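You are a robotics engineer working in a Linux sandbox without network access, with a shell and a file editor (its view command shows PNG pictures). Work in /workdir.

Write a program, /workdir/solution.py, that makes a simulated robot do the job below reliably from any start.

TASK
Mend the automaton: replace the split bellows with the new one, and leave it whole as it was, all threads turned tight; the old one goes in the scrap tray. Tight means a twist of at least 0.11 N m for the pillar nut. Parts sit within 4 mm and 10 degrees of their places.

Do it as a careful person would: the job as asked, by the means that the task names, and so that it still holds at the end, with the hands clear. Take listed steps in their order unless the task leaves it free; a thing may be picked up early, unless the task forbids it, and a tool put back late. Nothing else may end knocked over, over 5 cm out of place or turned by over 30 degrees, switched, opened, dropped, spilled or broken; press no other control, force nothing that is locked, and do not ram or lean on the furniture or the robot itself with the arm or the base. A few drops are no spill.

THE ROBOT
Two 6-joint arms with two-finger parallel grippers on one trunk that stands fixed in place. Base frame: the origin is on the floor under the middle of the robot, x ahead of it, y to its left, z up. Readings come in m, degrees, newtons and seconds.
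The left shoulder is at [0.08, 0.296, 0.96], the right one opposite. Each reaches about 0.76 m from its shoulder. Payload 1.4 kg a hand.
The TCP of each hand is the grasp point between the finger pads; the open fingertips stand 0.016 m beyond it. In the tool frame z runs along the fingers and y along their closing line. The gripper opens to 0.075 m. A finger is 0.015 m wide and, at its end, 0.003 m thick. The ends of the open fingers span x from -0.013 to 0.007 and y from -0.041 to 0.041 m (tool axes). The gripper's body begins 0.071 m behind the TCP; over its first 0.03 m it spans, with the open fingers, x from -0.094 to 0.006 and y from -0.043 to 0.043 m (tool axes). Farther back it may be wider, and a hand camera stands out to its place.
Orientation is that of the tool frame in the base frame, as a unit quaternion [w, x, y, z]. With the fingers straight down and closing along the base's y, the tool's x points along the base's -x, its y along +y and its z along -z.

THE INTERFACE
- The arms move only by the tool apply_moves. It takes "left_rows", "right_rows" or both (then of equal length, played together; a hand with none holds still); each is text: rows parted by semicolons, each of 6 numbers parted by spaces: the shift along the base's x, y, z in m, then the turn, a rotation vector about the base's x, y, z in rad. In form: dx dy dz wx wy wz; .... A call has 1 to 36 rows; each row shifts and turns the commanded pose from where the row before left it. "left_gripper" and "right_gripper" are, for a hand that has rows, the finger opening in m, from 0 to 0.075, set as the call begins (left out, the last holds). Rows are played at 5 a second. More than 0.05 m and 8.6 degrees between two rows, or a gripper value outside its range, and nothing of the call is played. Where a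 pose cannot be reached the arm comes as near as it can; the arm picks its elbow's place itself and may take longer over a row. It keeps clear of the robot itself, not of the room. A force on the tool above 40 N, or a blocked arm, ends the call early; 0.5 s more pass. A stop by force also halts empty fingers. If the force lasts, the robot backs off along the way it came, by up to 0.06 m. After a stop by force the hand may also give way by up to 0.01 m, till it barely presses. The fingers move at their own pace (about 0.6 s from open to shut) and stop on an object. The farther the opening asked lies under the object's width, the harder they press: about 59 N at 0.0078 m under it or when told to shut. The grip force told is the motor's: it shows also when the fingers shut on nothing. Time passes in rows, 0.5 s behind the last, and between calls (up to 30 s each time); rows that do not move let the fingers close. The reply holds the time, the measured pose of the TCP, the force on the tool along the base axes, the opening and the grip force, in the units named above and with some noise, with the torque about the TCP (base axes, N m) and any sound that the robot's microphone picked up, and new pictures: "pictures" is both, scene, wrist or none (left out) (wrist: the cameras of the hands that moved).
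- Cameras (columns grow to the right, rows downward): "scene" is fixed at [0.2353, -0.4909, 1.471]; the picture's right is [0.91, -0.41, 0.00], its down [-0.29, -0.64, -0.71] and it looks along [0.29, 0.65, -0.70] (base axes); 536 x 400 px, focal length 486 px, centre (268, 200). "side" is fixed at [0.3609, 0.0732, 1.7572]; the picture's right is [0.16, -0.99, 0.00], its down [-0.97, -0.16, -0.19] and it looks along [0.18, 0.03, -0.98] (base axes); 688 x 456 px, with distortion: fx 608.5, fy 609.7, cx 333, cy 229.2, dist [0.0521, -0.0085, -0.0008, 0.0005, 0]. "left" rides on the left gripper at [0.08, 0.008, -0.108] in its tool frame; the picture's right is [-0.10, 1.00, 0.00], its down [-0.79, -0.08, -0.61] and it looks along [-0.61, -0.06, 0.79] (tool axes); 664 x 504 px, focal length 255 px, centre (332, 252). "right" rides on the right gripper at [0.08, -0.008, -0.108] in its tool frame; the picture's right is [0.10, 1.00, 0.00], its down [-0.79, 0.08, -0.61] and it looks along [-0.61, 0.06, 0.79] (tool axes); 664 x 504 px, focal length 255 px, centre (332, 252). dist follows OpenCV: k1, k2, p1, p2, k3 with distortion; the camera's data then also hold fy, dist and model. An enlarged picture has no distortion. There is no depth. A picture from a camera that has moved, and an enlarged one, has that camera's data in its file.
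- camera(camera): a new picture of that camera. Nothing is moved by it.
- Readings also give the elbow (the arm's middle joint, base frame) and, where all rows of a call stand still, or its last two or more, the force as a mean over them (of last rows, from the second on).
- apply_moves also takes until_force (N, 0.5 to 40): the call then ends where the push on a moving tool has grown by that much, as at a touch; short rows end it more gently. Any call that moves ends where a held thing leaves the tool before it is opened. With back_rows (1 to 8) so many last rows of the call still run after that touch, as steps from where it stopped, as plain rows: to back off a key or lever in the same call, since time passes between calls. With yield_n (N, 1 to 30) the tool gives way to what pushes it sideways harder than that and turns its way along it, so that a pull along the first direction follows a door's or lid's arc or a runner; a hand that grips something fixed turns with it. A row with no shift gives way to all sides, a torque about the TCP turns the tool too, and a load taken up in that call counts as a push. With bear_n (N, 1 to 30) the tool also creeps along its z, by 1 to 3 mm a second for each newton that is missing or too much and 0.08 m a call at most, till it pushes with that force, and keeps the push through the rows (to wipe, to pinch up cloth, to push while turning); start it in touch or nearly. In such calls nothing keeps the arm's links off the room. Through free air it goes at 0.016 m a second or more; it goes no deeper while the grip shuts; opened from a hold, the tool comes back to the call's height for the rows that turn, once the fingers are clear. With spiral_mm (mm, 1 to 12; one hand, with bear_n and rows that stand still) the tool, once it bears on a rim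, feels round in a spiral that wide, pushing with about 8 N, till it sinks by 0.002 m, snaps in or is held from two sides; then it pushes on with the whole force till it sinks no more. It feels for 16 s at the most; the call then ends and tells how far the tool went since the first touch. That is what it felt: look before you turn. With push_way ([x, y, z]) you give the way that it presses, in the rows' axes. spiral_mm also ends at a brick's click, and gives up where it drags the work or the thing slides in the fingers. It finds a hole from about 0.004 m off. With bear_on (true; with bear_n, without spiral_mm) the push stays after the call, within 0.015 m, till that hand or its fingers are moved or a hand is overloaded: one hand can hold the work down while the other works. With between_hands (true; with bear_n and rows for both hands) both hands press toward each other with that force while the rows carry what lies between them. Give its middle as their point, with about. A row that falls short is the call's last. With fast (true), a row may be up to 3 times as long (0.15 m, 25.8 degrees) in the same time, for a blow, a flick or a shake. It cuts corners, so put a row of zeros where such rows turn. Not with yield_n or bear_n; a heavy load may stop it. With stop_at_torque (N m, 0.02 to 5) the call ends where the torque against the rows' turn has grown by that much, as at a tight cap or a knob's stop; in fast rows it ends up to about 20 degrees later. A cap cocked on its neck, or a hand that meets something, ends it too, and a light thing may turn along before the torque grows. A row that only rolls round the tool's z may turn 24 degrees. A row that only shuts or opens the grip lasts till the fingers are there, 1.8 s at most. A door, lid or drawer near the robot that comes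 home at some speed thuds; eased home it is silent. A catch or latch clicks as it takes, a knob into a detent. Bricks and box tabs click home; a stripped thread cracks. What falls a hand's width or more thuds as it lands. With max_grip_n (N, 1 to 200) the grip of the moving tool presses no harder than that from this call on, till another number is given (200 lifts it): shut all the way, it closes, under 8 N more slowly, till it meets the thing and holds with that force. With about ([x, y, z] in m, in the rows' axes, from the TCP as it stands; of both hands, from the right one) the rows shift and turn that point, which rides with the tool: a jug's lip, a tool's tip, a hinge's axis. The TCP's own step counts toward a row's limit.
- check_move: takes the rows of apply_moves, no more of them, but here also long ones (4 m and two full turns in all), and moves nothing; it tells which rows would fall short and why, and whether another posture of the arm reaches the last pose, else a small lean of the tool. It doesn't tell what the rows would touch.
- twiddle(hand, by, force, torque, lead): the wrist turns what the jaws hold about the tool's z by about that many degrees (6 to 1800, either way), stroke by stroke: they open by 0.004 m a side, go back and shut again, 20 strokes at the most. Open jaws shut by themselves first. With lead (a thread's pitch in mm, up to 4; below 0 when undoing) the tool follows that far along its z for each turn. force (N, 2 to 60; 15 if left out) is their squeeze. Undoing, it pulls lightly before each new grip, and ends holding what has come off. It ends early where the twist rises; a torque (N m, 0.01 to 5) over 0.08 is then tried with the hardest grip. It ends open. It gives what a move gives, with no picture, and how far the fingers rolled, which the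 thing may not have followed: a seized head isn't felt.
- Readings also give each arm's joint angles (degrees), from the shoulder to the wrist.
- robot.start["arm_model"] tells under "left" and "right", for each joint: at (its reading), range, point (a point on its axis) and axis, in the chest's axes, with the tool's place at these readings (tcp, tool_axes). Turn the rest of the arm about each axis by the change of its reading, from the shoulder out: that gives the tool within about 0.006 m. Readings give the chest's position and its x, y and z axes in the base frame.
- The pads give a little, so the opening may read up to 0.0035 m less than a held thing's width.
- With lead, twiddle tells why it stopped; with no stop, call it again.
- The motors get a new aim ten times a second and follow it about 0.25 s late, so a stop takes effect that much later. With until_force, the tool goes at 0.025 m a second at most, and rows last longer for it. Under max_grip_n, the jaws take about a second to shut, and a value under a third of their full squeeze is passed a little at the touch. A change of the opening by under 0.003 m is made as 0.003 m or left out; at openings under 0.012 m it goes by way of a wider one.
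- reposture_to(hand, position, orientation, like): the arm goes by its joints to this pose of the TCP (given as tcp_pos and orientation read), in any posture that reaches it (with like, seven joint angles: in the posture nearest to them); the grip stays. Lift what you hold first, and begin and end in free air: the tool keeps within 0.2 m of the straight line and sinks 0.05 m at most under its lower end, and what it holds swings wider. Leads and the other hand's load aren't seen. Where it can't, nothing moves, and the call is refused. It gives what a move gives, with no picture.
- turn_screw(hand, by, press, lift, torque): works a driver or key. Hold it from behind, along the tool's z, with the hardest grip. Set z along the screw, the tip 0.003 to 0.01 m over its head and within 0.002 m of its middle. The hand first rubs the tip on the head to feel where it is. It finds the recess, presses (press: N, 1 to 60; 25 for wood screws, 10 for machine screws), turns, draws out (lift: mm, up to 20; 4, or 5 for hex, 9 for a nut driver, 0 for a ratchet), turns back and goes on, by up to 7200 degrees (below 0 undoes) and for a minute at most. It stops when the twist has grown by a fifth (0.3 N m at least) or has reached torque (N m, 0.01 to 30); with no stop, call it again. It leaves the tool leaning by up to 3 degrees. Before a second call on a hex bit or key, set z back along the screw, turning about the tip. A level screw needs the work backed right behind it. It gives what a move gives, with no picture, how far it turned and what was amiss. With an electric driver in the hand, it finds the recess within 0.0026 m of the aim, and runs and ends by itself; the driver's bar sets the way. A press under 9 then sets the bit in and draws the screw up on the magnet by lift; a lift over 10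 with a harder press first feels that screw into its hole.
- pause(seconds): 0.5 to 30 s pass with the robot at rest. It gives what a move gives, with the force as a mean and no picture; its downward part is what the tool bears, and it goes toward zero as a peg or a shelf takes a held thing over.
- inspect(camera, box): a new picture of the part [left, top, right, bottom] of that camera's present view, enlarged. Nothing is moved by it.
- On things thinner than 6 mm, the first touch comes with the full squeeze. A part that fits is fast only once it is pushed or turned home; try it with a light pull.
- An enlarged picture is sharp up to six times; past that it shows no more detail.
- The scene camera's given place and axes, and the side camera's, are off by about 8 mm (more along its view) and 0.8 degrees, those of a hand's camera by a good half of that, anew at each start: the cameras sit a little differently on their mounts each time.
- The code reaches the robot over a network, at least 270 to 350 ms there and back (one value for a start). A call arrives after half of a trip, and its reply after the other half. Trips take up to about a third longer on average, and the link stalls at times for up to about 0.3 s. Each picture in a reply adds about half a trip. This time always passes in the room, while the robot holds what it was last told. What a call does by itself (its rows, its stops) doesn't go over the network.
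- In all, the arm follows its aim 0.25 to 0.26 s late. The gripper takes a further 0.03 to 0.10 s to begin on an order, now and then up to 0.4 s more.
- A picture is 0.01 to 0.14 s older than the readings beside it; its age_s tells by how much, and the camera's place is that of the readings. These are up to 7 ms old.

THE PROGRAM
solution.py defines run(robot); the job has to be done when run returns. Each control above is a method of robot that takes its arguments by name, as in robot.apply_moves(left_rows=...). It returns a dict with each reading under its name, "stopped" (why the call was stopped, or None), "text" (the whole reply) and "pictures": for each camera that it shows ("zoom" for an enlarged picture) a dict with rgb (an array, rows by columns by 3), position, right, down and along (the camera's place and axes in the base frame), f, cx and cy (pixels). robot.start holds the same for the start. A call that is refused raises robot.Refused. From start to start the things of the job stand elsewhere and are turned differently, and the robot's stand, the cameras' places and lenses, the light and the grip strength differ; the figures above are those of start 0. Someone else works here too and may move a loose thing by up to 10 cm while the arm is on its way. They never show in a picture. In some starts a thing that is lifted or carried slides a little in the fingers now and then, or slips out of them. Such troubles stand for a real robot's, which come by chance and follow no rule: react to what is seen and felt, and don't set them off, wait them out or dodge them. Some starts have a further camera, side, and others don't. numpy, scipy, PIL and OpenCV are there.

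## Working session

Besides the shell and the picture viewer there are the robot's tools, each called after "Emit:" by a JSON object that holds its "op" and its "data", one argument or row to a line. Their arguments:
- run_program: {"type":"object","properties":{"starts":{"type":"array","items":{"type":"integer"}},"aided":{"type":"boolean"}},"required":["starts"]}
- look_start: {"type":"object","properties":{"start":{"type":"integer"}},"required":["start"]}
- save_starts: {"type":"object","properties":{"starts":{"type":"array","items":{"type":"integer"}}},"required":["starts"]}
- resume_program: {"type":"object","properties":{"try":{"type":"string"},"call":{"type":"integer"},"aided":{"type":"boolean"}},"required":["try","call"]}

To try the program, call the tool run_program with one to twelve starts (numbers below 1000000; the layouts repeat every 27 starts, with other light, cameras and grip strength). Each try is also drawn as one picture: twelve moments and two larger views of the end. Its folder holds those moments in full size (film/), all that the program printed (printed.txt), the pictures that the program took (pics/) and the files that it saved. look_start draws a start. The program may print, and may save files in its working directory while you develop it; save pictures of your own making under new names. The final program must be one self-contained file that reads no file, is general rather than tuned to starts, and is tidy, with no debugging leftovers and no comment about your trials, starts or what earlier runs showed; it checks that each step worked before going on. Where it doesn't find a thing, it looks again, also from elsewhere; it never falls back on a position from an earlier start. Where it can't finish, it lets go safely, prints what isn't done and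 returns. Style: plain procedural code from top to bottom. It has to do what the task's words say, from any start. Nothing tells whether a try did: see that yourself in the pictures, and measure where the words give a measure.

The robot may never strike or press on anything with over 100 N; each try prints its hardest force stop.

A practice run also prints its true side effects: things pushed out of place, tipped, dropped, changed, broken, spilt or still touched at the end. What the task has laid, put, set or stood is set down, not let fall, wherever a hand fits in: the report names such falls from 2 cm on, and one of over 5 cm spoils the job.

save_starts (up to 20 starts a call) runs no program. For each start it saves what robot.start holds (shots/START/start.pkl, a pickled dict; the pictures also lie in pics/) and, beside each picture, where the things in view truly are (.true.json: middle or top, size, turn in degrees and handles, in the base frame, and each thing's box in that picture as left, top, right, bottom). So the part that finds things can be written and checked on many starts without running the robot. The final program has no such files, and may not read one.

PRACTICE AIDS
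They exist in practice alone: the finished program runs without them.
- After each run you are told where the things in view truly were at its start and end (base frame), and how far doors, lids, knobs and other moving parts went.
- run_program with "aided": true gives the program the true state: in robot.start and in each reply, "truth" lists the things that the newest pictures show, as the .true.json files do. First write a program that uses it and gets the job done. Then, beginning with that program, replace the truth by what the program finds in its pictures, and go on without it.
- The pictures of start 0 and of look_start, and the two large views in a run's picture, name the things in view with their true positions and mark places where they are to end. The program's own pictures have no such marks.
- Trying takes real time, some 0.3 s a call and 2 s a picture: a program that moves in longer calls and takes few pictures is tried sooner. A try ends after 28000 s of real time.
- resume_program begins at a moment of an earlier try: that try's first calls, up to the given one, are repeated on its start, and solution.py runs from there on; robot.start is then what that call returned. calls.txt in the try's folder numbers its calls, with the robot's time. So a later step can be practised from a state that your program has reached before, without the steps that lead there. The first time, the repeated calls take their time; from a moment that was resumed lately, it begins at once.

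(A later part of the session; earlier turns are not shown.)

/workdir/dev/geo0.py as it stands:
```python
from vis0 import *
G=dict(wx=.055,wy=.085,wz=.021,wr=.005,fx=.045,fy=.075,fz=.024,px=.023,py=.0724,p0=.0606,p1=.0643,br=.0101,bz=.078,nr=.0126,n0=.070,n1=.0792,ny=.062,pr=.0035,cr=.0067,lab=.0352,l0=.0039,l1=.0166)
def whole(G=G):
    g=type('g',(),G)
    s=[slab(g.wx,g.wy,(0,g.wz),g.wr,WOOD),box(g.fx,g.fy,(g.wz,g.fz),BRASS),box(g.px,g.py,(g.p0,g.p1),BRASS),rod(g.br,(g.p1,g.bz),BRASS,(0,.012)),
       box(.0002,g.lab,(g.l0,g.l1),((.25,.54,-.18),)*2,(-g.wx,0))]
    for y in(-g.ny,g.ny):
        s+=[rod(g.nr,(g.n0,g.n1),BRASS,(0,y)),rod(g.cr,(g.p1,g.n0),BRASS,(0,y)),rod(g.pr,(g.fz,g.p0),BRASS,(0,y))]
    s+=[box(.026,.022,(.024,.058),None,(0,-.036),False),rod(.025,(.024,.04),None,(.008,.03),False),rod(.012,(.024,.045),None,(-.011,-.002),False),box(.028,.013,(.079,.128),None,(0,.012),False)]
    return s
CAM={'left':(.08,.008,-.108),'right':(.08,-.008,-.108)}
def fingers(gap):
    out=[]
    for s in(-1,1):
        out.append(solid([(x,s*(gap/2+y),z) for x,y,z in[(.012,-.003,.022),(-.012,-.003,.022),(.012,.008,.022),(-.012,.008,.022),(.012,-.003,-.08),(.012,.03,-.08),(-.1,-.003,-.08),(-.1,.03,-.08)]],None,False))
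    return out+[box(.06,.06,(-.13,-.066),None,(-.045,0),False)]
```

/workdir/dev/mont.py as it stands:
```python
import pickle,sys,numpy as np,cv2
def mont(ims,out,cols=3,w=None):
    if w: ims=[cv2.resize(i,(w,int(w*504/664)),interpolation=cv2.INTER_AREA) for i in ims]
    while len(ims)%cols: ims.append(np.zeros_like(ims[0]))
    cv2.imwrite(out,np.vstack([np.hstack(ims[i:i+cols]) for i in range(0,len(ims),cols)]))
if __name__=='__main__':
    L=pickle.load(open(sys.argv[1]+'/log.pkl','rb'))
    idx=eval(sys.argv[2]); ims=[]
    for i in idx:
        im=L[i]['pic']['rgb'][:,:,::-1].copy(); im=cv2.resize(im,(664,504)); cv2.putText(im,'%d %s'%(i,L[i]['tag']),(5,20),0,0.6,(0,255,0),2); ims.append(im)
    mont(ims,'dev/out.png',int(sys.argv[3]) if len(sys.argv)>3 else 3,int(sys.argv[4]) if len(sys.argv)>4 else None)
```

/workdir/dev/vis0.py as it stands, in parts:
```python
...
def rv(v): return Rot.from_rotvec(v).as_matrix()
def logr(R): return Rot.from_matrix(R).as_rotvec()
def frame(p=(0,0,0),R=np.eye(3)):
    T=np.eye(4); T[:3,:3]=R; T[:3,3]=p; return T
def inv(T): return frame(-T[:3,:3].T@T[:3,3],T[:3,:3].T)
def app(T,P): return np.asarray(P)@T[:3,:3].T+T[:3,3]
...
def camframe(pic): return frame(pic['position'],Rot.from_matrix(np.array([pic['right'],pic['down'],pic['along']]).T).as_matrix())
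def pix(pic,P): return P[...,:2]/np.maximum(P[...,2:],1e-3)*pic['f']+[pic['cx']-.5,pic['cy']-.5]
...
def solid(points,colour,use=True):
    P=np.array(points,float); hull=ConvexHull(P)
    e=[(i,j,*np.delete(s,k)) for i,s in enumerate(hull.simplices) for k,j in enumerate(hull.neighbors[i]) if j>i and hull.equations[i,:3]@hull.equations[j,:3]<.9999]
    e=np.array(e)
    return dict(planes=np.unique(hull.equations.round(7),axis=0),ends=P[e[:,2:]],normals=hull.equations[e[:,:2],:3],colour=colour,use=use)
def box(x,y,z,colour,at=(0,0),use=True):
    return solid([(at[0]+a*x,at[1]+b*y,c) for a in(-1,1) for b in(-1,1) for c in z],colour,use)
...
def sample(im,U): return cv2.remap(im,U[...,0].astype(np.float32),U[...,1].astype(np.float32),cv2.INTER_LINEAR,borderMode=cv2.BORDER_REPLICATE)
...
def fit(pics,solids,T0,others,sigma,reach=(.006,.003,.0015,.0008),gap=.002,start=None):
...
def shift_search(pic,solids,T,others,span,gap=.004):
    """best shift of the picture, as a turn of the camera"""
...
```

```bash
cd /workdir; cat > dev/arm0.py <<'EOF'
import pickle
np.set_printoptions(precision=2,suppress=True,linewidth=200)
LOG=[]
def say(*a):
    with open('log.txt','a') as f: print(*a,file=f)
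def dump(): pickle.dump([{**l,'pic':{k:v for k,v in l['pic'].items() if k!='tone'}} for l in LOG],open('log.pkl','wb'))
def mm(T): 
    return np.r_[T[:3,3]*1000,np.degrees(logr(T[:3,:3]))]
JOINTS=[0,1,3,4,5,6]
DOWN=np.diag([-1.,1,-1])
PINCH=frame((0,0,.010))
def yawed(deg,p=(0,0,0)): return frame(p,rv([0,0,np.radians(deg)]))
def grasp(p,yaw,tilt): return yawed(yaw,p)@frame(R=rv([0,-np.radians(tilt),0])@DOWN)@inv(PINCH)
def moved(T,d): return frame(d)@T
def gap_to(A,B): return np.r_[B[:3,3]-A[:3,3],logr(B[:3,:3]@A[:3,:3].T)]
def nudged(T,e): return frame(T[:3,3]+e[:3],rv(e[3:])@T[:3,:3])
def chain(hand,q):
    m=hand['model']; T=frame(hand['chest']); axes=[]; points=[]
    for i,a in zip(JOINTS,q):
        axis=np.array(m['axis'][i])/np.linalg.norm(m['axis'][i]); p=np.array(m['point'][i])
        axes.append(T[:3,:3]@axis); points.append(app(T,p))
        T=T@frame(p,rv(axis*np.radians(a-m['at'][i])))@frame(-p)
    T=T@frame(m['tcp'],Rot.from_matrix(np.array(m['tool_axes']).T).as_matrix())
    return T,np.vstack([np.cross(axes,T[:3,3]-np.array(points)).T,np.array(axes).T])
def solve(hand,goal,q=None):
    lim=np.array(hand['model']['range'])[JOINTS]; lim[2,0]=16
    q=hand['q'] if q is None else q
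    for it in range(40):
        T,J=chain(hand,q); e=gap_to(T,goal)
        if np.abs(e).max()<2e-4: return q,np.minimum(q-lim[:,0],lim[:,1]-q).min()
        d=np.degrees(np.linalg.solve(J.T@J+1e-5*np.eye(6),J.T@e))
        q=np.clip(q+d*min(1,20/np.abs(d).max()),lim[:,0],lim[:,1])
    return q,-1
def levers(hand,q):
    T,J=chain(hand,q); R=T[:3,:3]; arm=T[:3,3]-(.06,np.sign(hand['model']['point'][0][1])*.3,.92); Z=np.zeros((3,3))
    return np.hstack([J*.05,np.block([[np.eye(3)*.015,np.cross(np.eye(3),arm).T*.025],[Z,np.eye(3)*.025]]),np.block([[R*.005,Z],[Z,R*.01]])])
WANDER=np.diag(np.square([.003]*3+[.004]*3)); DRIFT=np.diag(np.square([.0005]*3+[.002]*3)); NOISE=np.diag(np.square([.0002]*3+[.002]*3))
def kernel(a,b):
    return a['F']@b['F'].T+WANDER*np.exp(-.5*np.sum(((a['q']-b['q'])/(25,25,25,25,25,50))**2))+DRIFT*np.exp(-abs(a['n']-b['n'])/3)
def add_mark(hand,true):
    marks=hand['marks']
    marks.append(dict(q=hand['q'],F=levers(hand,hand['q']),n=len(marks),e=gap_to(hand['read'],true)))
    K=np.block([[kernel(a,b) for b in marks] for a in marks])+np.kron(np.eye(len(marks)),NOISE)
    hand['alpha']=np.linalg.solve(K,np.concatenate([m['e'] for m in marks]))
def error_at(hand,q):
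    if not hand['marks']: return np.zeros(6)
    a=dict(q=q,F=levers(hand,q),n=len(hand['marks'])-1)
    return np.hstack([kernel(a,b) for b in hand['marks']])@hand['alpha']
def true_pose(hand): return nudged(hand['read'],error_at(hand,hand['q']))
def reading_for(hand,goal,q=None):
    q=hand['q'] if q is None else q
    for it in range(2):
        q,room=solve(hand,nudged(goal,-error_at(hand,q)),q)
    return nudged(goal,-error_at(hand,q)),q,room
def take_reply(hand,r):
    n=hand['name']; w,x,y,z=r[n+'_orientation']
    hand.update(read=frame(r[n+'_tcp_pos'],Rot.from_quat([x,y,z,w]).as_matrix()),q=np.array(r[n+'_joint angles'])[JOINTS],gap=r[n+'_finger_gap'],reply=r)
def new_hand(robot,name):
    hand=dict(robot=robot,name=name,model=robot.start['arm_model'][name],chest=robot.start['chest position'],marks=[])
    take_reply(hand,robot.start); hand['cmd']=hand['read']
    hand['mount']=inv(camframe(robot.start['pictures'][name]))@hand['read']
    return hand
def play(hand,poses,grip=None,rest=0,pace=.03,**kw):
    rows=[]; T=hand['cmd']
    for P in poses:
        e=gap_to(T,P); n=int(np.ceil(max(np.linalg.norm(e[:3])/pace,np.linalg.norm(e[3:])/.13,1e-6)))
        rows+=[e/n]*n; T=P
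    rows+=[np.zeros(6)]*rest
    if grip is not None: kw[hand['name']+'_gripper']=float(grip)
    for i in range(0,len(rows),36):
        r=hand['robot'].apply_moves(**{hand['name']+'_rows':';'.join(' '.join('%.6f'%v for v in e) for e in rows[i:i+36])},**kw)
        take_reply(hand,r)
        if r['stopped'] or 'short by' in r['text']:
            say('STOP',r['stopped'],[l for l in r['text'].split('\n') if 'short by' in l]); hand['cmd']=hand['read']; return False
    hand['cmd']=T
    return True
def path(hand,goals):
    out=[]; q=hand['q']
    for g in goals:
        T,q,room=reading_for(hand,g,q); out.append(T)
    return out
def glide(hand,*goals,**kw): return play(hand,path(hand,goals),**kw)
def settle(hand,goal,tol=.0006,tries=6):
    want=reading_for(hand,goal)[0]
    for it in range(tries):
        e=gap_to(hand['read'],want)
        if np.linalg.norm(e[:2])<tol and abs(e[2])<2*tol: break
        play(hand,[nudged(hand['cmd'],e*.6)])
    return it
def squeeze(hand,gap,force=200): return play(hand,[],grip=gap,rest=1,max_grip_n=force)
def eye(hand): return true_pose(hand)@inv(hand['mount'])
def zoom(hand,P,tag='',least=112):
    """P: points in camera frame"""
    U=pix(hand['lens'],np.atleast_2d(P)); lo,hi=np.clip(U.min(0),0,(664,504)),np.clip(U.max(0),0,(664,504))
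    w=min(max(hi[0]-lo[0]+16,(hi[1]-lo[1]+16)*664/504,least),664); size=np.array([w,w*504/664])
    corner=np.clip((lo+hi-size)/2,0,(664,504)-size)
    r=hand['robot'].inspect(camera=hand['name'],box=[int(v) for v in np.r_[corner,corner+size]])
    pic=r['pictures']['zoom']; LOG.append(dict(tag=tag,pic=pic,truth=r.get('truth'),true=true_pose(hand),mount=hand['mount'],gap=hand['gap'],read=hand['read'],q=hand['q']))
    return pic
def corners(x,y,z,at=(0,0)): return np.array([(at[0]+a*x,at[1]+b*y,c) for a in(-1,1) for b in(-1,1) for c in z])
def apex(pic,M,y):
    g=np.arange(-.012,.012,.0001); P=np.array([.006,y,.016])
    Q=P+g[None,:,None]*np.array([0,1,0])-g[:,None,None]*np.array([.8,0,.6])
    v=sample(cv2.GaussianBlur(pic['rgb'].mean(2).astype(np.float32),(0,0),.7),pix(pic,app(M,Q)))
    dark=np.percentile(v[-15:],15); light=np.percentile(v[:100],25)
    n,lab=cv2.connectedComponents((v<(dark+light)/2).astype(np.uint8))
    r,c=np.nonzero(lab==np.bincount(lab[-1][lab[-1]>0]).argmax())
    return app(M,Q[r.min(),int(round(c[r<r.min()+5].mean()))]),light/dark
def calibrate(hand):
    M=hand['mount']; y=hand['gap']/2+.00185
    pic=zoom(hand,app(M,corners(.014,y+.012,(.008,.024),(.006,0))),'tips')
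    (a,ca),(b,cb)=apex(pic,M,-y),apex(pic,M,y)
    k=2*y/np.linalg.norm(b-a)
    hand['mount']=frame(k*(a+b)/2-M[:3,:3]@(.006,0,.016),M[:3,:3])
    say('mount',mm(inv(M)@hand['mount']),ca,cb,'skew',1000*M[:3,:3].T@(b-a))
def fingers(hand):
    g=hand['gap']/2
    out=[solid([(x,s*(g+y),z) for x,y,z in[(.007,-.0006,.017),(-.0075,-.0006,.017),(.007,.004,.017),(-.0075,.004,.017),(.007,-.0006,-.08),(.007,.027,-.08),(-.105,-.0006,-.08),(-.105,.027,-.08)]],None,False) for s in(-1,1)]
    return out+[box(.06,.06,(-.13,-.064),None,(-.045,0),False)],hand['mount']
def locate(hand,B,model,wide=False,others=lambda T:[],pics=()):
    T0=inv(eye(hand))@B
    pic=zoom(hand,app(T0,corners(.06,.09,(0,.08))*(1.4 if wide else 1)),'bed')
    o=lambda T:[fingers(hand)]+others(T)
    T=shift_search(pic,model,T0,o,70)[0] if wide else T0
    T,q,n,_=fit([pic,*pics],model,T,o,[.05]*3+[.3]*3,reach=(.005,.003,.0015,.0008))
    true=B@inv(T)@hand['mount']
    e=gap_to(true_pose(hand),true); say('locate q %.2f n %d'%(q,n),'innov',np.r_[e[:3]*1000,np.degrees(e[3:])])
    add_mark(hand,true); LOG[-1]['T']=T
    return T
def state(hand,tag,B=np.eye(4)):
    r=hand['reply']; n=hand['name']; T=inv(B)@true_pose(hand)@PINCH
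    e=gap_to(hand['read'],hand['cmd'])
    say('%-10s'%tag,'t',r['time_s'],'pinch',T[:3,3]*1000,'yaw %.1f'%np.degrees(np.arctan2(-T[0,1],T[1,1])),'lag',np.r_[e[:3]*1000,np.degrees(e[3:])],'F',r[n+'_force'],r[n+'_torque'],'gap',hand['gap'],r[n+'_grasp_force'],[l for l in r['text'].split('\n') if 'sound' in l or 'heard' in l] or '')
def truth(robot,name,cam='scene'):
    r=robot.camera(camera=cam)
    return [(t['centre'],t['yaw'],t['tilt']) for t in r['truth'] if t['name']==name and 'centre' in t]
def thing(robot,n): return [t for t in robot.start['truth'] if t['name']==n and 'centre' in t][0]
def opening(robot):
    L=new_hand(robot,'left'); R=new_hand(robot,'right')
    for h in(L,R): h['lens']={k:robot.start['pictures'][h['name']][k] for k in('f','cx','cy')}
    B=frame(np.r_[thing(robot,'movement bed')['centre'][:2],.74])
    play(R,[grasp((.30,-.33,1.0),0,10)])
    play(L,[grasp((.30,.30,.95),0,0)],rest=1); calibrate(L)
    W=whole()
    glide(L,B@grasp((-.06,0,.2),0,25),rest=1); locate(L,B,W,True)
    return L,R,B,W
EOF
cat > dev/mk.sh <<'EOF'
#!/bin/bash
# usage: mk.sh experiment.py
cd /workdir; (cat dev/vis0.py; sed -n '2,/^CAM=/p' dev/geo0.py | grep -v '^CAM='; cat dev/arm0.py; cat $1; echo '
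_run=run
def run(robot):
    try: _run(robot)
    finally: dump()') > solution.py; python3 -c "import solution"
EOF
chmod +x dev/mk.sh
cat > dev/e1.py <<'EOF'
def run(robot):
    L,R,B,W=opening(robot)
    N=np.array([0,-.062,.0745])
    squeeze(L,.04)
    for yaw in(-40,40,0,-40):
        glide(L,B@grasp(N+(0,0,.03),yaw,25),rest=1); locate(L,B,W); state(L,'hover',B)
    for stroke in range(4):
        g=B@grasp(N,-40,25); glide(L,g,pace=.01); say('settle',settle(L,g)); state(L,'at nut',B)
        if stroke==0: locate(L,B,W); settle(L,g); state(L,'at nut',B)
        squeeze(L,0,30); state(L,'shut',B); zoom(L,app(L['mount'],corners(.02,.02,(0,.02))),'nut')
        for yaw in(-30,-20,0,20,40):
            glide(L,B@grasp(N,yaw,25)); state(L,'turn',B)
        zoom(L,app(L['mount'],corners(.02,.02,(0,.02))),'nut'); say([(t['name'],t['centre'],t['yaw'],t['tilt']) for t in LOG[-1]['truth'] if t['name'] in('pillar nut','movement bed')])
        squeeze(L,.036); state(L,'open',B)
        glide(L,*[B@grasp(N,y,25) for y in(20,0,-20,-40)])
    locate(L,B,W)
EOF
dev/mk.sh dev/e1.py
```

```text
(no output)
```

Emit:
{"op": "run_program", "data": {
  "starts": [0],
  "aided": true
}}

```text
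start 0: the program ran to its end; ended at 95 s after 68 calls; force stops 0; side effects: none; picture: runs/006_start0/film.png
truly, at the start (base frame, m): great wheel middle [0.538, 0.17, 0.772], turned -90.0 degrees; song pinion middle [0.519, 0.138, 0.774], turned -90.0 degrees; new bellows middle [0.635, 0.173, 0.765], turned 129.0 degrees; top plate middle [0.53, 0.14, 0.809], turned -90.0 degrees; pillar nut middle [0.53, 0.202, 0.811], turned -90.0 degrees; pillar nut middle [0.53, 0.078, 0.811], turned -90.0 degrees; clockwork finch middle [0.531, 0.152, 0.837], turned -90.0 degrees; split bellows middle [0.53, 0.104, 0.789], turned -90.0 degrees; scrap top [0.476, -0.131, 0.744], turned -54.0 degrees; scrap tray middle [0.476, -0.131, 0.751], turned -54.0 degrees; movement bed middle [0.53, 0.14, 0.779], turned -90.0 degrees; finch rest middle [0.554, 0.423, 0.749], turned -87.0 degrees
truly, at the end (base frame, m): great wheel middle [0.538, 0.17, 0.772], turned -90.0 degrees; song pinion middle [0.519, 0.138, 0.774], turned -90.0 degrees; new bellows middle [0.635, 0.173, 0.765], turned 129.0 degrees; top plate middle [0.53, 0.14, 0.809], turned -90.0 degrees; pillar nut middle [0.53, 0.202, 0.811], turned -90.0 degrees; pillar nut middle [0.53, 0.078, 0.812], turned -132.0 degrees; clockwork finch middle [0.531, 0.152, 0.837], turned -90.0 degrees; split bellows middle [0.53, 0.104, 0.789], turned -90.0 degrees; scrap top [0.476, -0.131, 0.744], turned -54.0 degrees; movement bed middle [0.53, 0.14, 0.779], turned -90.0 degrees; scrap tray middle [0.476, -0.131, 0.751], turned -54.0 degrees; automaton leaflet middle [0.828, 0.275, 0.873], turned -76.0 degrees; finch rest middle [0.554, 0.423, 0.749], turned -87.0 degrees
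```

```bash
cd /workdir; R=$(ls -d runs/*_start0 | tail -1); cat $R/log.txt | cut -c1-220 | head -70; python3 dev/mont.py $R "[0,2,6,7,8,14]" 3 500
```

```text
mount [ 5.88  2.47 -3.66  0.    0.    0.  ] 3.6644104 2.9610906 skew [-0.08 82.4  -0.06]
locate q 0.92 n 728 innov [-4.97 -1.45  3.99 -5.12 -0.96  1.67]
locate q 0.79 n 390 innov [-1.64  5.6  -3.95 -0.33 -0.11 -0.25]
hover      t 12.8 pinch [ -4.53 -54.81 102.08] yaw -40.0 lag [ 2.85 -1.65 -1.56  0.07 -0.09 -0.28] F [-1.9, 1.1, -0.5] [0.0, 0.02, 0.01] gap 0.04 0.1 
locate q 0.80 n 802 innov [ 1.4   0.61 -4.28  0.35 -0.21  0.64]
hover      t 16.7 pinch [  1.63 -60.39 102.8 ] yaw 40.7 lag [-0.13 -0.91 -2.46  0.14  0.35 -0.08] F [-0.6, -0.1, 0.5] [0.04, 0.01, 0.01] gap 0.04 0.1 
locate q 0.68 n 713 innov [-1.9  -2.09  0.35  0.11  0.03 -0.09]
hover      t 19.5 pinch [ -3.06 -64.67 102.51] yaw -0.3 lag [ 1.13  0.61  2.23 -0.26 -0.05  0.26] F [-3.9, 1.6, -0.2] [-0.02, -0.06, 0.01] gap 0.04 0.1 
locate q 0.85 n 311 innov [-0.88 -2.44  0.1  -0.11  0.05 -0.1 ]
hover      t 22.4 pinch [ -0.76 -65.14 107.39] yaw -39.8 lag [-0.03  0.78 -2.68  0.29  0.34 -0.25] F [-1.8, 0.6, -0.1] [-0.01, -0.04, 0.0] gap 0.04 0.1 
settle 3
at nut     t 27.8 pinch [  0.16 -61.89  73.73] yaw -40.1 lag [-0.05 -1.32 -1.47  0.21  0.19  0.11] F [-3.0, 1.0, 0.3] [-0.01, 0.0, -0.02] gap 0.04 0.0 
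locate q 0.76 n 372 innov [-0.5  -0.48  0.17 -0.04 -0.03 -0.12]
at nut     t 27.8 pinch [ -0.31 -62.34  73.89] yaw -40.2 lag [-0.05 -1.32 -1.47  0.21  0.19  0.11] F [-3.0, 1.0, 0.3] [-0.01, 0.0, -0.02] gap 0.04 0.0 
shut       t 30.3 pinch [  0.94 -61.68  73.82] yaw -39.9 lag [-1.25 -1.92 -1.37  0.18  0.3  -0.17] F [-10.0, 4.0, -0.3] [-0.02, -0.18, 0.09] gap 0.0239 28.5 
turn       t 32.1 pinch [  0.52 -62.    74.38] yaw -30.3 lag [-0.38  0.17  0.34  0.51  0.38  0.29] F [-2.0, 0.8, -0.5] [0.1, -0.07, -0.11] gap 0.0239 28.0 
turn       t 33.3 pinch [  0.26 -62.58  74.35] yaw -20.7 lag [-0.16  0.69  0.33  0.36  0.32  0.7 ] F [-0.1, 0.2, -0.4] [0.09, -0.12, -0.02] gap 0.0238 27.4 
turn       t 34.8 pinch [  0.96 -62.15  74.31] yaw -0.3 lag [-0.92  0.19  0.34  0.2   0.18  0.31] F [2.1, -0.6, -1.7] [0.09, -0.08, -0.01] gap 0.0238 28.5 
turn       t 36.4 pinch [  1.59 -62.79  72.85] yaw 19.6 lag [-1.56  0.74  1.86  0.4   0.16  0.41] F [-10.5, 6.0, -1.3] [0.03, -0.1, 0.0] gap 0.0238 28.2 
turn       t 37.9 pinch [  1.91 -63.05  72.84] yaw 39.7 lag [-1.84  0.96  1.89  0.51  0.46  0.32] F [3.1, -2.4, 0.3] [0.05, 0.12, -0.03] gap 0.0238 27.9 
[('pillar nut', [0.53, 0.202, 0.811], -90.0, 0), ('pillar nut', [0.53, 0.078, 0.812], -13.0, 0), ('movement bed', [0.53, 0.14, 0.779], -90.0, 0)]
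open       t 39.7 pinch [  0.88 -62.21  73.77] yaw 39.6 lag [-0.84  0.16  0.89  0.24  0.13  0.33] F [-2.2, 1.9, -1.0] [-0.1, 0.0, 0.0] gap 0.0358 0.0 
settle 1
at nut     t 45.0 pinch [  0.03 -61.78  75.1 ] yaw -40.0 lag [-0.08 -0.1  -1.41 -0.02  0.41  0.09] F [-10.2, 5.3, 0.7] [-0.04, -0.05, 0.03] gap 0.0358 0.0 
shut       t 46.7 pinch [  1.14 -62.5   74.01] yaw -40.1 lag [-1.18  0.6  -0.21  0.23  0.43  0.12] F [-0.5, -0.3, -0.6] [0.0, 0.05, 0.03] gap 0.0226 26.8 
turn       t 48.5 pinch [  0.97 -62.91  74.26] yaw -30.5 lag [-0.98  0.88  0.34  0.37  0.06  0.51] F [2.7, -1.9, -0.2] [0.06, -0.08, -0.05] gap 0.0226 26.8 
turn       t 49.8 pinch [  1.01 -62.57  74.12] yaw -20.5 lag [-0.96  0.59  0.53  0.39  0.19  0.46] F [-5.1, 2.3, -0.9] [0.14, -0.08, -0.01] gap 0.0226 27.3 
turn       t 51.3 pinch [  0.9  -63.54  74.4 ] yaw -0.8 lag [-0.82  1.59  0.34  0.34  0.38  0.81] F [3.9, -2.3, 0.1] [0.0, -0.01, -0.11] gap 0.0226 27.3 
turn       t 52.7 pinch [  1.42 -63.26  73.18] yaw 19.4 lag [-1.36  1.24  1.66  0.3   0.62  0.54] F [-3.2, 2.8, -1.3] [0.19, -0.07, -0.03] gap 0.0226 26.8 
turn       t 54.2 pinch [  2.12 -62.43  72.53] yaw 39.6 lag [-2.04  0.36  2.29  0.37  0.53  0.31] F [-5.1, 4.2, -1.7] [0.11, 0.03, -0.03] gap 0.0226 26.9 
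[('pillar nut', [0.53, 0.202, 0.811], -90.0, 0), ('pillar nut', [0.53, 0.078, 0.812], 63.0, 0), ('movement bed', [0.53, 0.14, 0.779], -90.0, 0)]
open       t 56.0 pinch [  2.14 -61.63  74.19] yaw 40.0 lag [-2.04 -0.34  0.39  0.09  0.48 -0.01] F [-1.0, 0.5, 0.0] [-0.02, -0.03, -0.03] gap 0.0355 0.1 
settle 2
at nut     t 62.5 pinch [  0.14 -61.76  74.67] yaw -40.1 lag [ 0.47 -0.57 -2.06  0.2   0.33  0.19] F [-3.0, 0.3, 0.7] [0.03, -0.03, 0.04] gap 0.0355 0.1 
shut       t 64.0 pinch [  0.38 -61.88  74.3 ] yaw -40.1 lag [ 0.17 -0.57 -1.76  0.16  0.23  0.2 ] F [0.3, -0.4, 1.4] [-0.07, -0.06, -0.01] gap 0.0232 28.0 
turn       t 65.8 pinch [  0.92 -61.45  74.34] yaw -30.3 lag [-0.88 -0.52  0.34  0.52  0.02  0.32] F [-3.5, 1.7, -0.7] [0.07, 0.05, -0.08] gap 0.0228 26.1 
turn       t 67.1 pinch [  0.56 -63.02  73.97] yaw -20.6 lag [-0.56  0.99  0.63  0.34  0.08  0.56] F [-6.1, 4.1, -1.2] [0.03, 0.02, -0.06] gap 0.0227 25.4 
turn       t 68.6 pinch [  0.99 -62.97  74.37] yaw -0.5 lag [-0.92  0.99  0.34  0.41  0.39  0.48] F [1.7, -1.9, -0.9] [0.17, 0.05, -0.04] gap 0.0226 25.2 
turn       t 70.1 pinch [  1.27 -63.41  72.88] yaw 19.4 lag [-1.26  1.34  1.86  0.47  0.28  0.56] F [-7.2, 3.7, -3.0] [0.06, -0.15, -0.08] gap 0.0226 29.3 
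turn       t 71.5 pinch [  1.91 -62.46  72.76] yaw 39.8 lag [-1.84  0.36  1.99  0.64  0.16  0.18] F [-5.8, 4.4, -2.2] [-0.07, -0.08, -0.03] gap 0.0226 29.4 
[('pillar nut', [0.53, 0.202, 0.811], -90.0, 0), ('pillar nut', [0.53, 0.078, 0.812], 150.0, 0), ('movement bed', [0.53, 0.14, 0.779], -90.0, 0)]
open       t 73.3 pinch [ -0.18 -60.68  74.68] yaw 39.7 lag [ 0.16 -1.34 -0.11 -0.08  0.03  0.26] F [-1.7, 0.8, -0.4] [-0.04, -0.01, 0.0] gap 0.0355 0.1 
settle 2
at nut     t 79.9 pinch [  0.3  -62.25  75.13] yaw -39.9 lag [ 0.49  0.89 -2.28  0.2   0.43  0.1 ] F [-4.2, 2.3, 1.1] [0.0, 0.01, 0.01] gap 0.0355 0.0 
shut       t 81.6 pinch [  0.72 -62.03  73.76] yaw -40.0 lag [-0.01  0.59 -0.98 -0.    0.26  0.19] F [-6.3, 2.2, -1.4] [0.09, -0.07, 0.02] gap 0.0238 29.4 
turn       t 83.4 pinch [ -0.08 -63.51  73.96] yaw -30.5 lag [0.12 1.58 0.64 0.29 0.2  0.48] F [-6.7, 3.0, -0.5] [0.04, -0.03, -0.08] gap 0.0238 28.7 
turn       t 84.7 pinch [  0.83 -61.59  74.04] yaw -20.7 lag [-0.76 -0.31  0.63  0.43  0.06  0.7 ] F [-7.0, 3.9, -0.2] [0.08, -0.11, -0.1] gap 0.0238 28.5 
turn       t 86.2 pinch [ -0.05 -63.39  73.95] yaw -0.6 lag [0.08 1.39 0.74 0.38 0.28 0.59] F [3.1, -1.7, 0.3] [0.1, 0.04, -0.08] gap 0.0238 29.1 
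turn       t 87.8 pinch [  1.69 -62.39  73.67] yaw 19.7 lag [-1.66  0.34  1.06  0.42  0.17  0.3 ] F [8.7, -5.2, -0.8] [0.08, 0.18, -0.08] gap 0.0238 28.4 
turn       t 89.3 pinch [  1.27 -63.45  72.45] yaw 39.6 lag [-1.24  1.36  2.29  0.42  0.31  0.39] F [-8.2, 6.0, -1.9] [0.02, 0.09, -0.05] gap 0.0238 28.6 
[('pillar nut', [0.53, 0.202, 0.811], -90.0, 0), ('pillar nut', [0.53, 0.078, 0.812], -132.0, 0), ('movement bed', [0.53, 0.14, 0.779], -90.0, 0)]
open       t 91.1 pinch [  0.55 -62.2   73.98] yaw 39.9 lag [-0.54  0.16  0.59  0.22  0.02  0.08] F [-1.4, 1.2, -0.5] [-0.1, -0.01, -0.05] gap 0.0358 0.0 
locate q 0.72 n 361 innov [-0.38 -1.16  0.14 -0.01 -0.07  0.04]
```

View /workdir/dev/out.png

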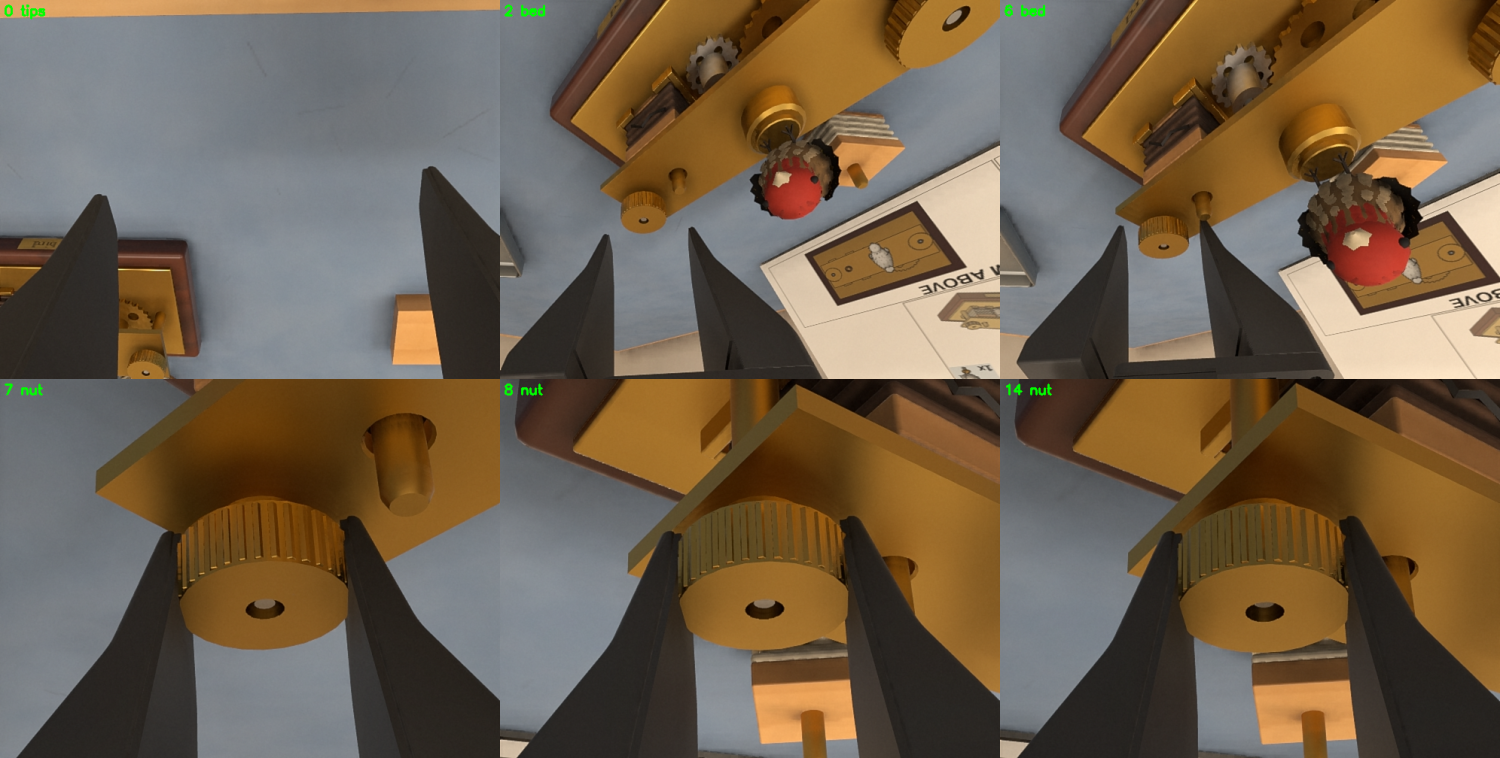

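```bash
cd /workdir; cat > dev/e2.py <<'EOF'
def tr(L,names):
    zoom(L,app(L['mount'],corners(.025,.025,(0,.03))),'nut')
    say('   TRUTH',[(t['name'][:8],t['centre'],t['yaw'],t['tilt']) for t in LOG[-1]['truth'] if t['name'] in names])
def run(robot):
    L,R,B,W=opening(robot)
    N=np.array([0,-.062,.0745])
    squeeze(L,.036)
    for yaw in(45,0,-45):
        glide(L,B@grasp(N+(0,0,.03),yaw,25),rest=1); locate(L,B,W)
    for stroke in range(30):
        g=B@grasp(N,-45,25); glide(L,g,pace=.01); settle(L,g,.001)
        if stroke==0: locate(L,B,W); settle(L,g)
        squeeze(L,0,30); 
        glide(L,*[B@grasp(N,y,25) for y in(-22,0,22,45)]); z0=L['read'][2,3]
        glide(L,B@grasp(N+(0,0,.005),45,25),rest=1); state(L,'pull %d %.1f'%(stroke,1000*(L['read'][2,3]-z0)),B)
        tr(L,('pillar nut',))
        if L['read'][2,3]-z0>.003: break
        glide(L,B@grasp(N,45,25))
        squeeze(L,.036)
        N[2]+=.00018
        glide(L,*[B@grasp(N,y,25) for y in(22,0,-22,-45)])
    for dz in(.01,.02,.03):
        glide(L,B@grasp(N+(0,0,dz),45,25),rest=1); state(L,'lift',B); tr(L,('pillar nut',))
    glide(L,B@grasp(N+(0,0,.02),0,25),rest=1); state(L,'lift',B); tr(L,('pillar nut',))
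EOF
dev/mk.sh dev/e2.py
```

```text
(no output)
```

Emit:
{"op": "run_program", "data": {
  "starts": [0],
  "aided": true
}}

```text
start 0: the program ran to its end; ended at 435 s after 275 calls; force stops 0; side effects: sb nut1 is still touched; picture: runs/007_start0/film.png
truly, at the start (base frame, m): great wheel middle [0.538, 0.17, 0.772], turned -90.0 degrees; song pinion middle [0.519, 0.138, 0.774], turned -90.0 degrees; new bellows middle [0.635, 0.173, 0.765], turned 129.0 degrees; top plate middle [0.53, 0.14, 0.809], turned -90.0 degrees; pillar nut middle [0.53, 0.202, 0.811], turned -90.0 degrees; pillar nut middle [0.53, 0.078, 0.811], turned -90.0 degrees; clockwork finch middle [0.531, 0.152, 0.837], turned -90.0 degrees; split bellows middle [0.53, 0.104, 0.789], turned -90.0 degrees; scrap top [0.476, -0.131, 0.744], turned -54.0 degrees; scrap tray middle [0.476, -0.131, 0.751], turned -54.0 degrees; movement bed middle [0.53, 0.14, 0.779], turned -90.0 degrees; finch rest middle [0.554, 0.423, 0.749], turned -87.0 degrees
truly, at the end (base frame, m): great wheel middle [0.537, 0.171, 0.772], turned -90.0 degrees; song pinion middle [0.518, 0.139, 0.774], turned -90.0 degrees; new bellows middle [0.635, 0.173, 0.765], turned 129.0 degrees; top plate middle [0.529, 0.141, 0.809], turned -90.0 degrees; pillar nut middle [0.53, 0.203, 0.811], turned -90.0 degrees; pillar nut middle [0.527, 0.08, 0.838], turned -68.0 degrees; clockwork finch middle [0.53, 0.153, 0.837], turned -90.0 degrees; split bellows middle [0.53, 0.105, 0.789], turned -90.0 degrees; scrap top [0.476, -0.131, 0.744], turned -54.0 degrees; movement bed middle [0.529, 0.141, 0.779], turned -90.0 degrees; scrap tray middle [0.476, -0.131, 0.751], turned -54.0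 degrees; automaton leaflet middle [0.828, 0.275, 0.873], turned -76.0 degrees; finch rest middle [0.554, 0.423, 0.749], turned -87.0 degrees
```

```bash
cd /workdir; R=$(ls -d runs/*_start0 | tail -1); cat $R/log.txt | cut -c1-200 | tail -n +7| sed "s/('pillar n', \[0.53, 0.202, 0.811\], -90.0, 0), //"; python3 dev/mont.py $R "[-6,-5,-4,-3,-2,-1]" 3 500
```

```text
pull 0 0.7 t 32.5 pinch [  1.2  -64.59  72.75] yaw 44.8 lag [-1.09  2.56  7.14  0.49  0.59  0.16] F [-4.1, 3.4, -3.9] [0.14, 0.09, -0.06] gap 0.024 29.2 
   TRUTH [('pillar n', [0.53, 0.078, 0.812], 0.0, 0)]
pull 1 0.1 t 47.5 pinch [  1.29 -64.04  74.21] yaw 44.8 lag [-1.19  1.96  5.82  0.67  0.42  0.15] F [-4.0, 3.3, -3.2] [0.12, 0.04, -0.06] gap 0.024 29.3 
   TRUTH [('pillar n', [0.53, 0.078, 0.812], 89.0, 0)]
pull 2 0.8 t 63.6 pinch [  0.45 -64.07  73.  ] yaw 44.9 lag [-0.39  1.96  7.1   0.68  0.07  0.09] F [-7.5, 5.2, -4.8] [0.03, 0.03, -0.02] gap 0.024 28.4 
   TRUTH [('pillar n', [0.53, 0.078, 0.812], 179.0, 0)]
pull 3 0.1 t 78.7 pinch [  1.49 -63.85  74.78] yaw 44.8 lag [-1.39  1.76  5.68  0.77  0.46  0.18] F [-2.8, 2.3, -4.0] [0.16, 0.06, -0.04] gap 0.024 29.0 
   TRUTH [('pillar n', [0.53, 0.078, 0.812], -91.0, 0)]
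pull 4 -0.2 t 94.9 pinch [  1.25 -63.98  73.33] yaw 44.7 lag [-1.19  1.86  7.26  0.78  0.07  0.26] F [-5.7, 3.7, -4.6] [0.22, -0.04, -0.05] gap 0.024 28.3 
   TRUTH [('pillar n', [0.53, 0.078, 0.812], -2.0, 0)]
pull 5 0.5 t 109.7 pinch [  0.78 -64.02  74.16] yaw 45.0 lag [-0.69  1.97  6.55  0.47  0.38 -0.04] F [-4.8, 2.2, -4.0] [0.12, 0.03, -0.02] gap 0.024 28.6 
   TRUTH [('pillar n', [0.53, 0.078, 0.813], 88.0, 0)]
pull 6 1.4 t 124.8 pinch [  0.62 -63.94  73.63] yaw 45.2 lag [-0.59  1.87  7.13  0.56 -0.09 -0.18] F [-3.7, 2.9, -4.2] [0.04, -0.04, -0.02] gap 0.0239 28.5 
   TRUTH [('pillar n', [0.53, 0.078, 0.813], 177.0, 0)]
pull 7 0.0 t 140.5 pinch [  1.35 -62.49  72.78] yaw 45.3 lag [-1.29  0.47  8.11  0.47 -0.09 -0.35] F [-11.6, 6.7, -3.7] [-0.1, -0.1, 0.02] gap 0.0239 28.8 
   TRUTH [('pillar n', [0.53, 0.078, 0.813], -94.0, 0)]
pull 8 -0.1 t 157.6 pinch [  0.29 -63.96  73.28] yaw 45.3 lag [-0.29  1.87  7.79  0.56 -0.32 -0.34] F [-4.0, 2.1, -3.1] [0.13, -0.06, -0.04] gap 0.0239 28.8 
   TRUTH [('pillar n', [0.53, 0.078, 0.813], -4.0, 0)]
pull 9 0.0 t 173.9 pinch [  0.43 -64.91  73.16] yaw 44.9 lag [-0.39  2.77  8.27  0.86 -0.01  0.03] F [-3.1, 2.4, -4.4] [0.06, 0.02, -0.05] gap 0.0239 28.8 
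   TRUTH [('pillar n', [0.53, 0.078, 0.813], 85.0, 0)]
pull 10 1.0 t 190.0 pinch [  0.47 -63.94  75.37] yaw 45.1 lag [-0.49  1.87  5.96  0.41 -0.39 -0.15] F [3.0, -1.8, -1.3] [-0.05, 0.13, -0.01] gap 0.0238 27.5 
   TRUTH [('pillar n', [0.53, 0.078, 0.814], 173.0, 0)]
pull 11 0.8 t 206.0 pinch [  0.57 -63.98  73.39] yaw 45.2 lag [-0.49  1.87  8.44  0.86  0.15 -0.2 ] F [-6.3, 4.0, -5.2] [0.23, 0.04, -0.02] gap 0.0238 28.7 
   TRUTH [('pillar n', [0.53, 0.078, 0.814], -98.0, 0)]
pull 12 0.7 t 222.8 pinch [  0.22 -64.44  74.38] yaw 45.3 lag [-0.19  2.27  7.62  1.04 -0.26 -0.36] F [-6.3, 3.9, -5.7] [0.13, 0.0, -0.05] gap 0.0236 27.7 
   TRUTH [('pillar n', [0.53, 0.078, 0.814], -10.0, 0)]
pull 13 0.6 t 238.9 pinch [  0.65 -63.58  74.65] yaw 45.4 lag [-0.59  1.47  7.5   0.84 -0.06 -0.4 ] F [-3.0, 2.5, -4.3] [0.0, -0.07, -0.04] gap 0.0235 27.9 
   TRUTH [('pillar n', [0.53, 0.078, 0.814], 79.0, 0)]
pull 14 0.3 t 256.0 pinch [  1.52 -63.14  75.44] yaw 45.3 lag [-1.39  1.07  6.98  0.83  0.29 -0.33] F [-6.6, 4.5, -5.9] [0.09, -0.01, -0.04] gap 0.0226 28.0 
   TRUTH [('pillar n', [0.53, 0.078, 0.814], 160.0, 0)]
pull 15 1.1 t 272.6 pinch [  0.52 -63.71  75.82] yaw 45.2 lag [-0.49  1.57  6.67  0.87 -0.2  -0.27] F [-2.0, 2.3, -3.6] [-0.08, -0.05, -0.07] gap 0.0226 27.6 
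   TRUTH [('pillar n', [0.53, 0.078, 0.815], -111.0, 0)]
pull 16 0.7 t 289.0 pinch [  0.14 -63.    76.76] yaw 45.2 lag [-0.09  0.87  5.95  0.83 -0.1  -0.25] F [-9.3, 5.7, -4.2] [0.17, -0.05, -0.02] gap 0.0226 28.1 
   TRUTH [('pillar n', [0.529, 0.078, 0.815], -22.0, 0)]
pull 17 0.0 t 305.1 pinch [  1.06 -62.68  76.11] yaw 45.4 lag [-0.99  0.57  6.83  0.93  0.09 -0.46] F [-3.3, 2.7, -4.3] [-0.03, -0.08, -0.05] gap 0.0226 28.6 
   TRUTH [('pillar n', [0.529, 0.078, 0.815], 68.0, 0)]
pull 18 -0.2 t 323.5 pinch [  0.86 -63.08  76.17] yaw 45.1 lag [-0.79  0.97  6.91  0.84  0.13 -0.1 ] F [-12.3, 8.4, -3.9] [-0.16, -0.19, -0.05] gap 0.0224 28.2 
   TRUTH [('pillar n', [0.529, 0.078, 0.815], 158.0, 0)]
pull 19 0.6 t 339.8 pinch [  0.55 -61.92  74.29] yaw 45.5 lag [-0.49 -0.13  8.89  0.66 -0.13 -0.55] F [-11.0, 7.3, -4.1] [-0.14, -0.1, -0.02] gap 0.0226 28.1 
   TRUTH [('pillar n', [0.529, 0.078, 0.815], -112.0, 0)]
pull 20 1.1 t 356.1 pinch [  0.1  -63.1   75.07] yaw 45.3 lag [-0.09  0.97  8.27  0.81 -0.35 -0.3 ] F [-1.8, 1.3, -3.7] [-0.06, -0.09, -0.03] gap 0.0226 29.5 
   TRUTH [('pillar n', [0.529, 0.078, 0.816], -22.0, 0)]
pull 21 1.0 t 372.0 pinch [  0.53 -62.74  77.19] yaw 45.2 lag [-0.49  0.57  6.46  1.12 -0.23 -0.23] F [-4.8, 3.0, -3.9] [0.08, -0.04, -0.06] gap 0.0226 28.2 
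   TRUTH [('pillar n', [0.529, 0.078, 0.816], 68.0, 0)]
pull 22 0.5 t 388.0 pinch [  1.51 -61.74  77.58] yaw 44.9 lag [-1.39 -0.33  6.34  0.84  0.37  0.06] F [-6.0, 4.1, -3.9] [0.18, -0.06, -0.07] gap 0.0223 28.0 
   TRUTH [('pillar n', [0.53, 0.203, 0.811], -90.0, 0), ('pillar n', [0.529, 0.079, 0.816], 157.0, 0)]
pull 23 0.3 t 405.2 pinch [  1.29 -62.04  77.89] yaw 45.1 lag [-1.19 -0.03  6.12  0.68  0.22 -0.15] F [-2.7, 1.5, -3.3] [-0.02, -0.15, -0.09] gap 0.0224 28.0 
   TRUTH [('pillar n', [0.53, 0.203, 0.811], -90.0, 0), ('pillar n', [0.529, 0.079, 0.816], -113.0, 0)]
pull 24 3.3 t 425.5 pinch [ -2.06 -58.73  86.02] yaw 45.3 lag [ 2.01 -3.33 -2.1   0.33 -0.41 -0.28] F [-10.0, 7.4, -1.5] [-0.03, 0.01, -0.05] gap 0.0226 29.0 
   TRUTH [('pillar n', [0.53, 0.203, 0.811], -90.0, 0), ('pillar n', [0.527, 0.084, 0.828], -23.0, 1)]
lift       t 427.3 pinch [ -1.53 -58.65  92.01] yaw 45.2 lag [ 1.51 -3.42 -3.05  0.39 -0.27 -0.25] F [-3.1, 2.7, -1.0] [0.01, 0.01, -0.02] gap 0.0226 28.9 
   TRUTH [('pillar n', [0.53, 0.203, 0.811], -90.0, 0), ('pillar n', [0.528, 0.084, 0.834], -23.0, 0)]
lift       t 429.3 pinch [ -2.2  -57.85 101.19] yaw 45.3 lag [ 2.15 -4.22 -2.28  0.23 -0.46 -0.31] F [-4.0, 2.9, -0.7] [-0.03, 0.0, 0.02] gap 0.0226 28.4 
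   TRUTH [('pillar n', [0.53, 0.203, 0.811], -90.0, 0), ('pillar n', [0.527, 0.084, 0.843], -23.0, 1)]
lift       t 431.1 pinch [ -1.47 -58.43 113.63] yaw 45.2 lag [ 1.54 -3.66 -4.68  0.31 -0.04 -0.26] F [-2.0, 2.4, -0.6] [-0.02, -0.01, -0.02] gap 0.0226 28.4 
   TRUTH [('pillar n', [0.53, 0.203, 0.811], -90.0, 0), ('pillar n', [0.529, 0.083, 0.855], -23.0, 0)]
lift       t 433.9 pinch [ -2.74 -60.04  96.71] yaw 0.3 lag [ 2.61 -1.93  1.91 -0.43 -0.7  -0.27] F [1.6, -2.3, -0.4] [0.01, 0.01, 0.01] gap 0.0226 28.3 
   TRUTH [('pillar n', [0.53, 0.203, 0.811], -90.0, 0), ('pillar n', [0.527, 0.08, 0.838], -68.0, 1)]
```

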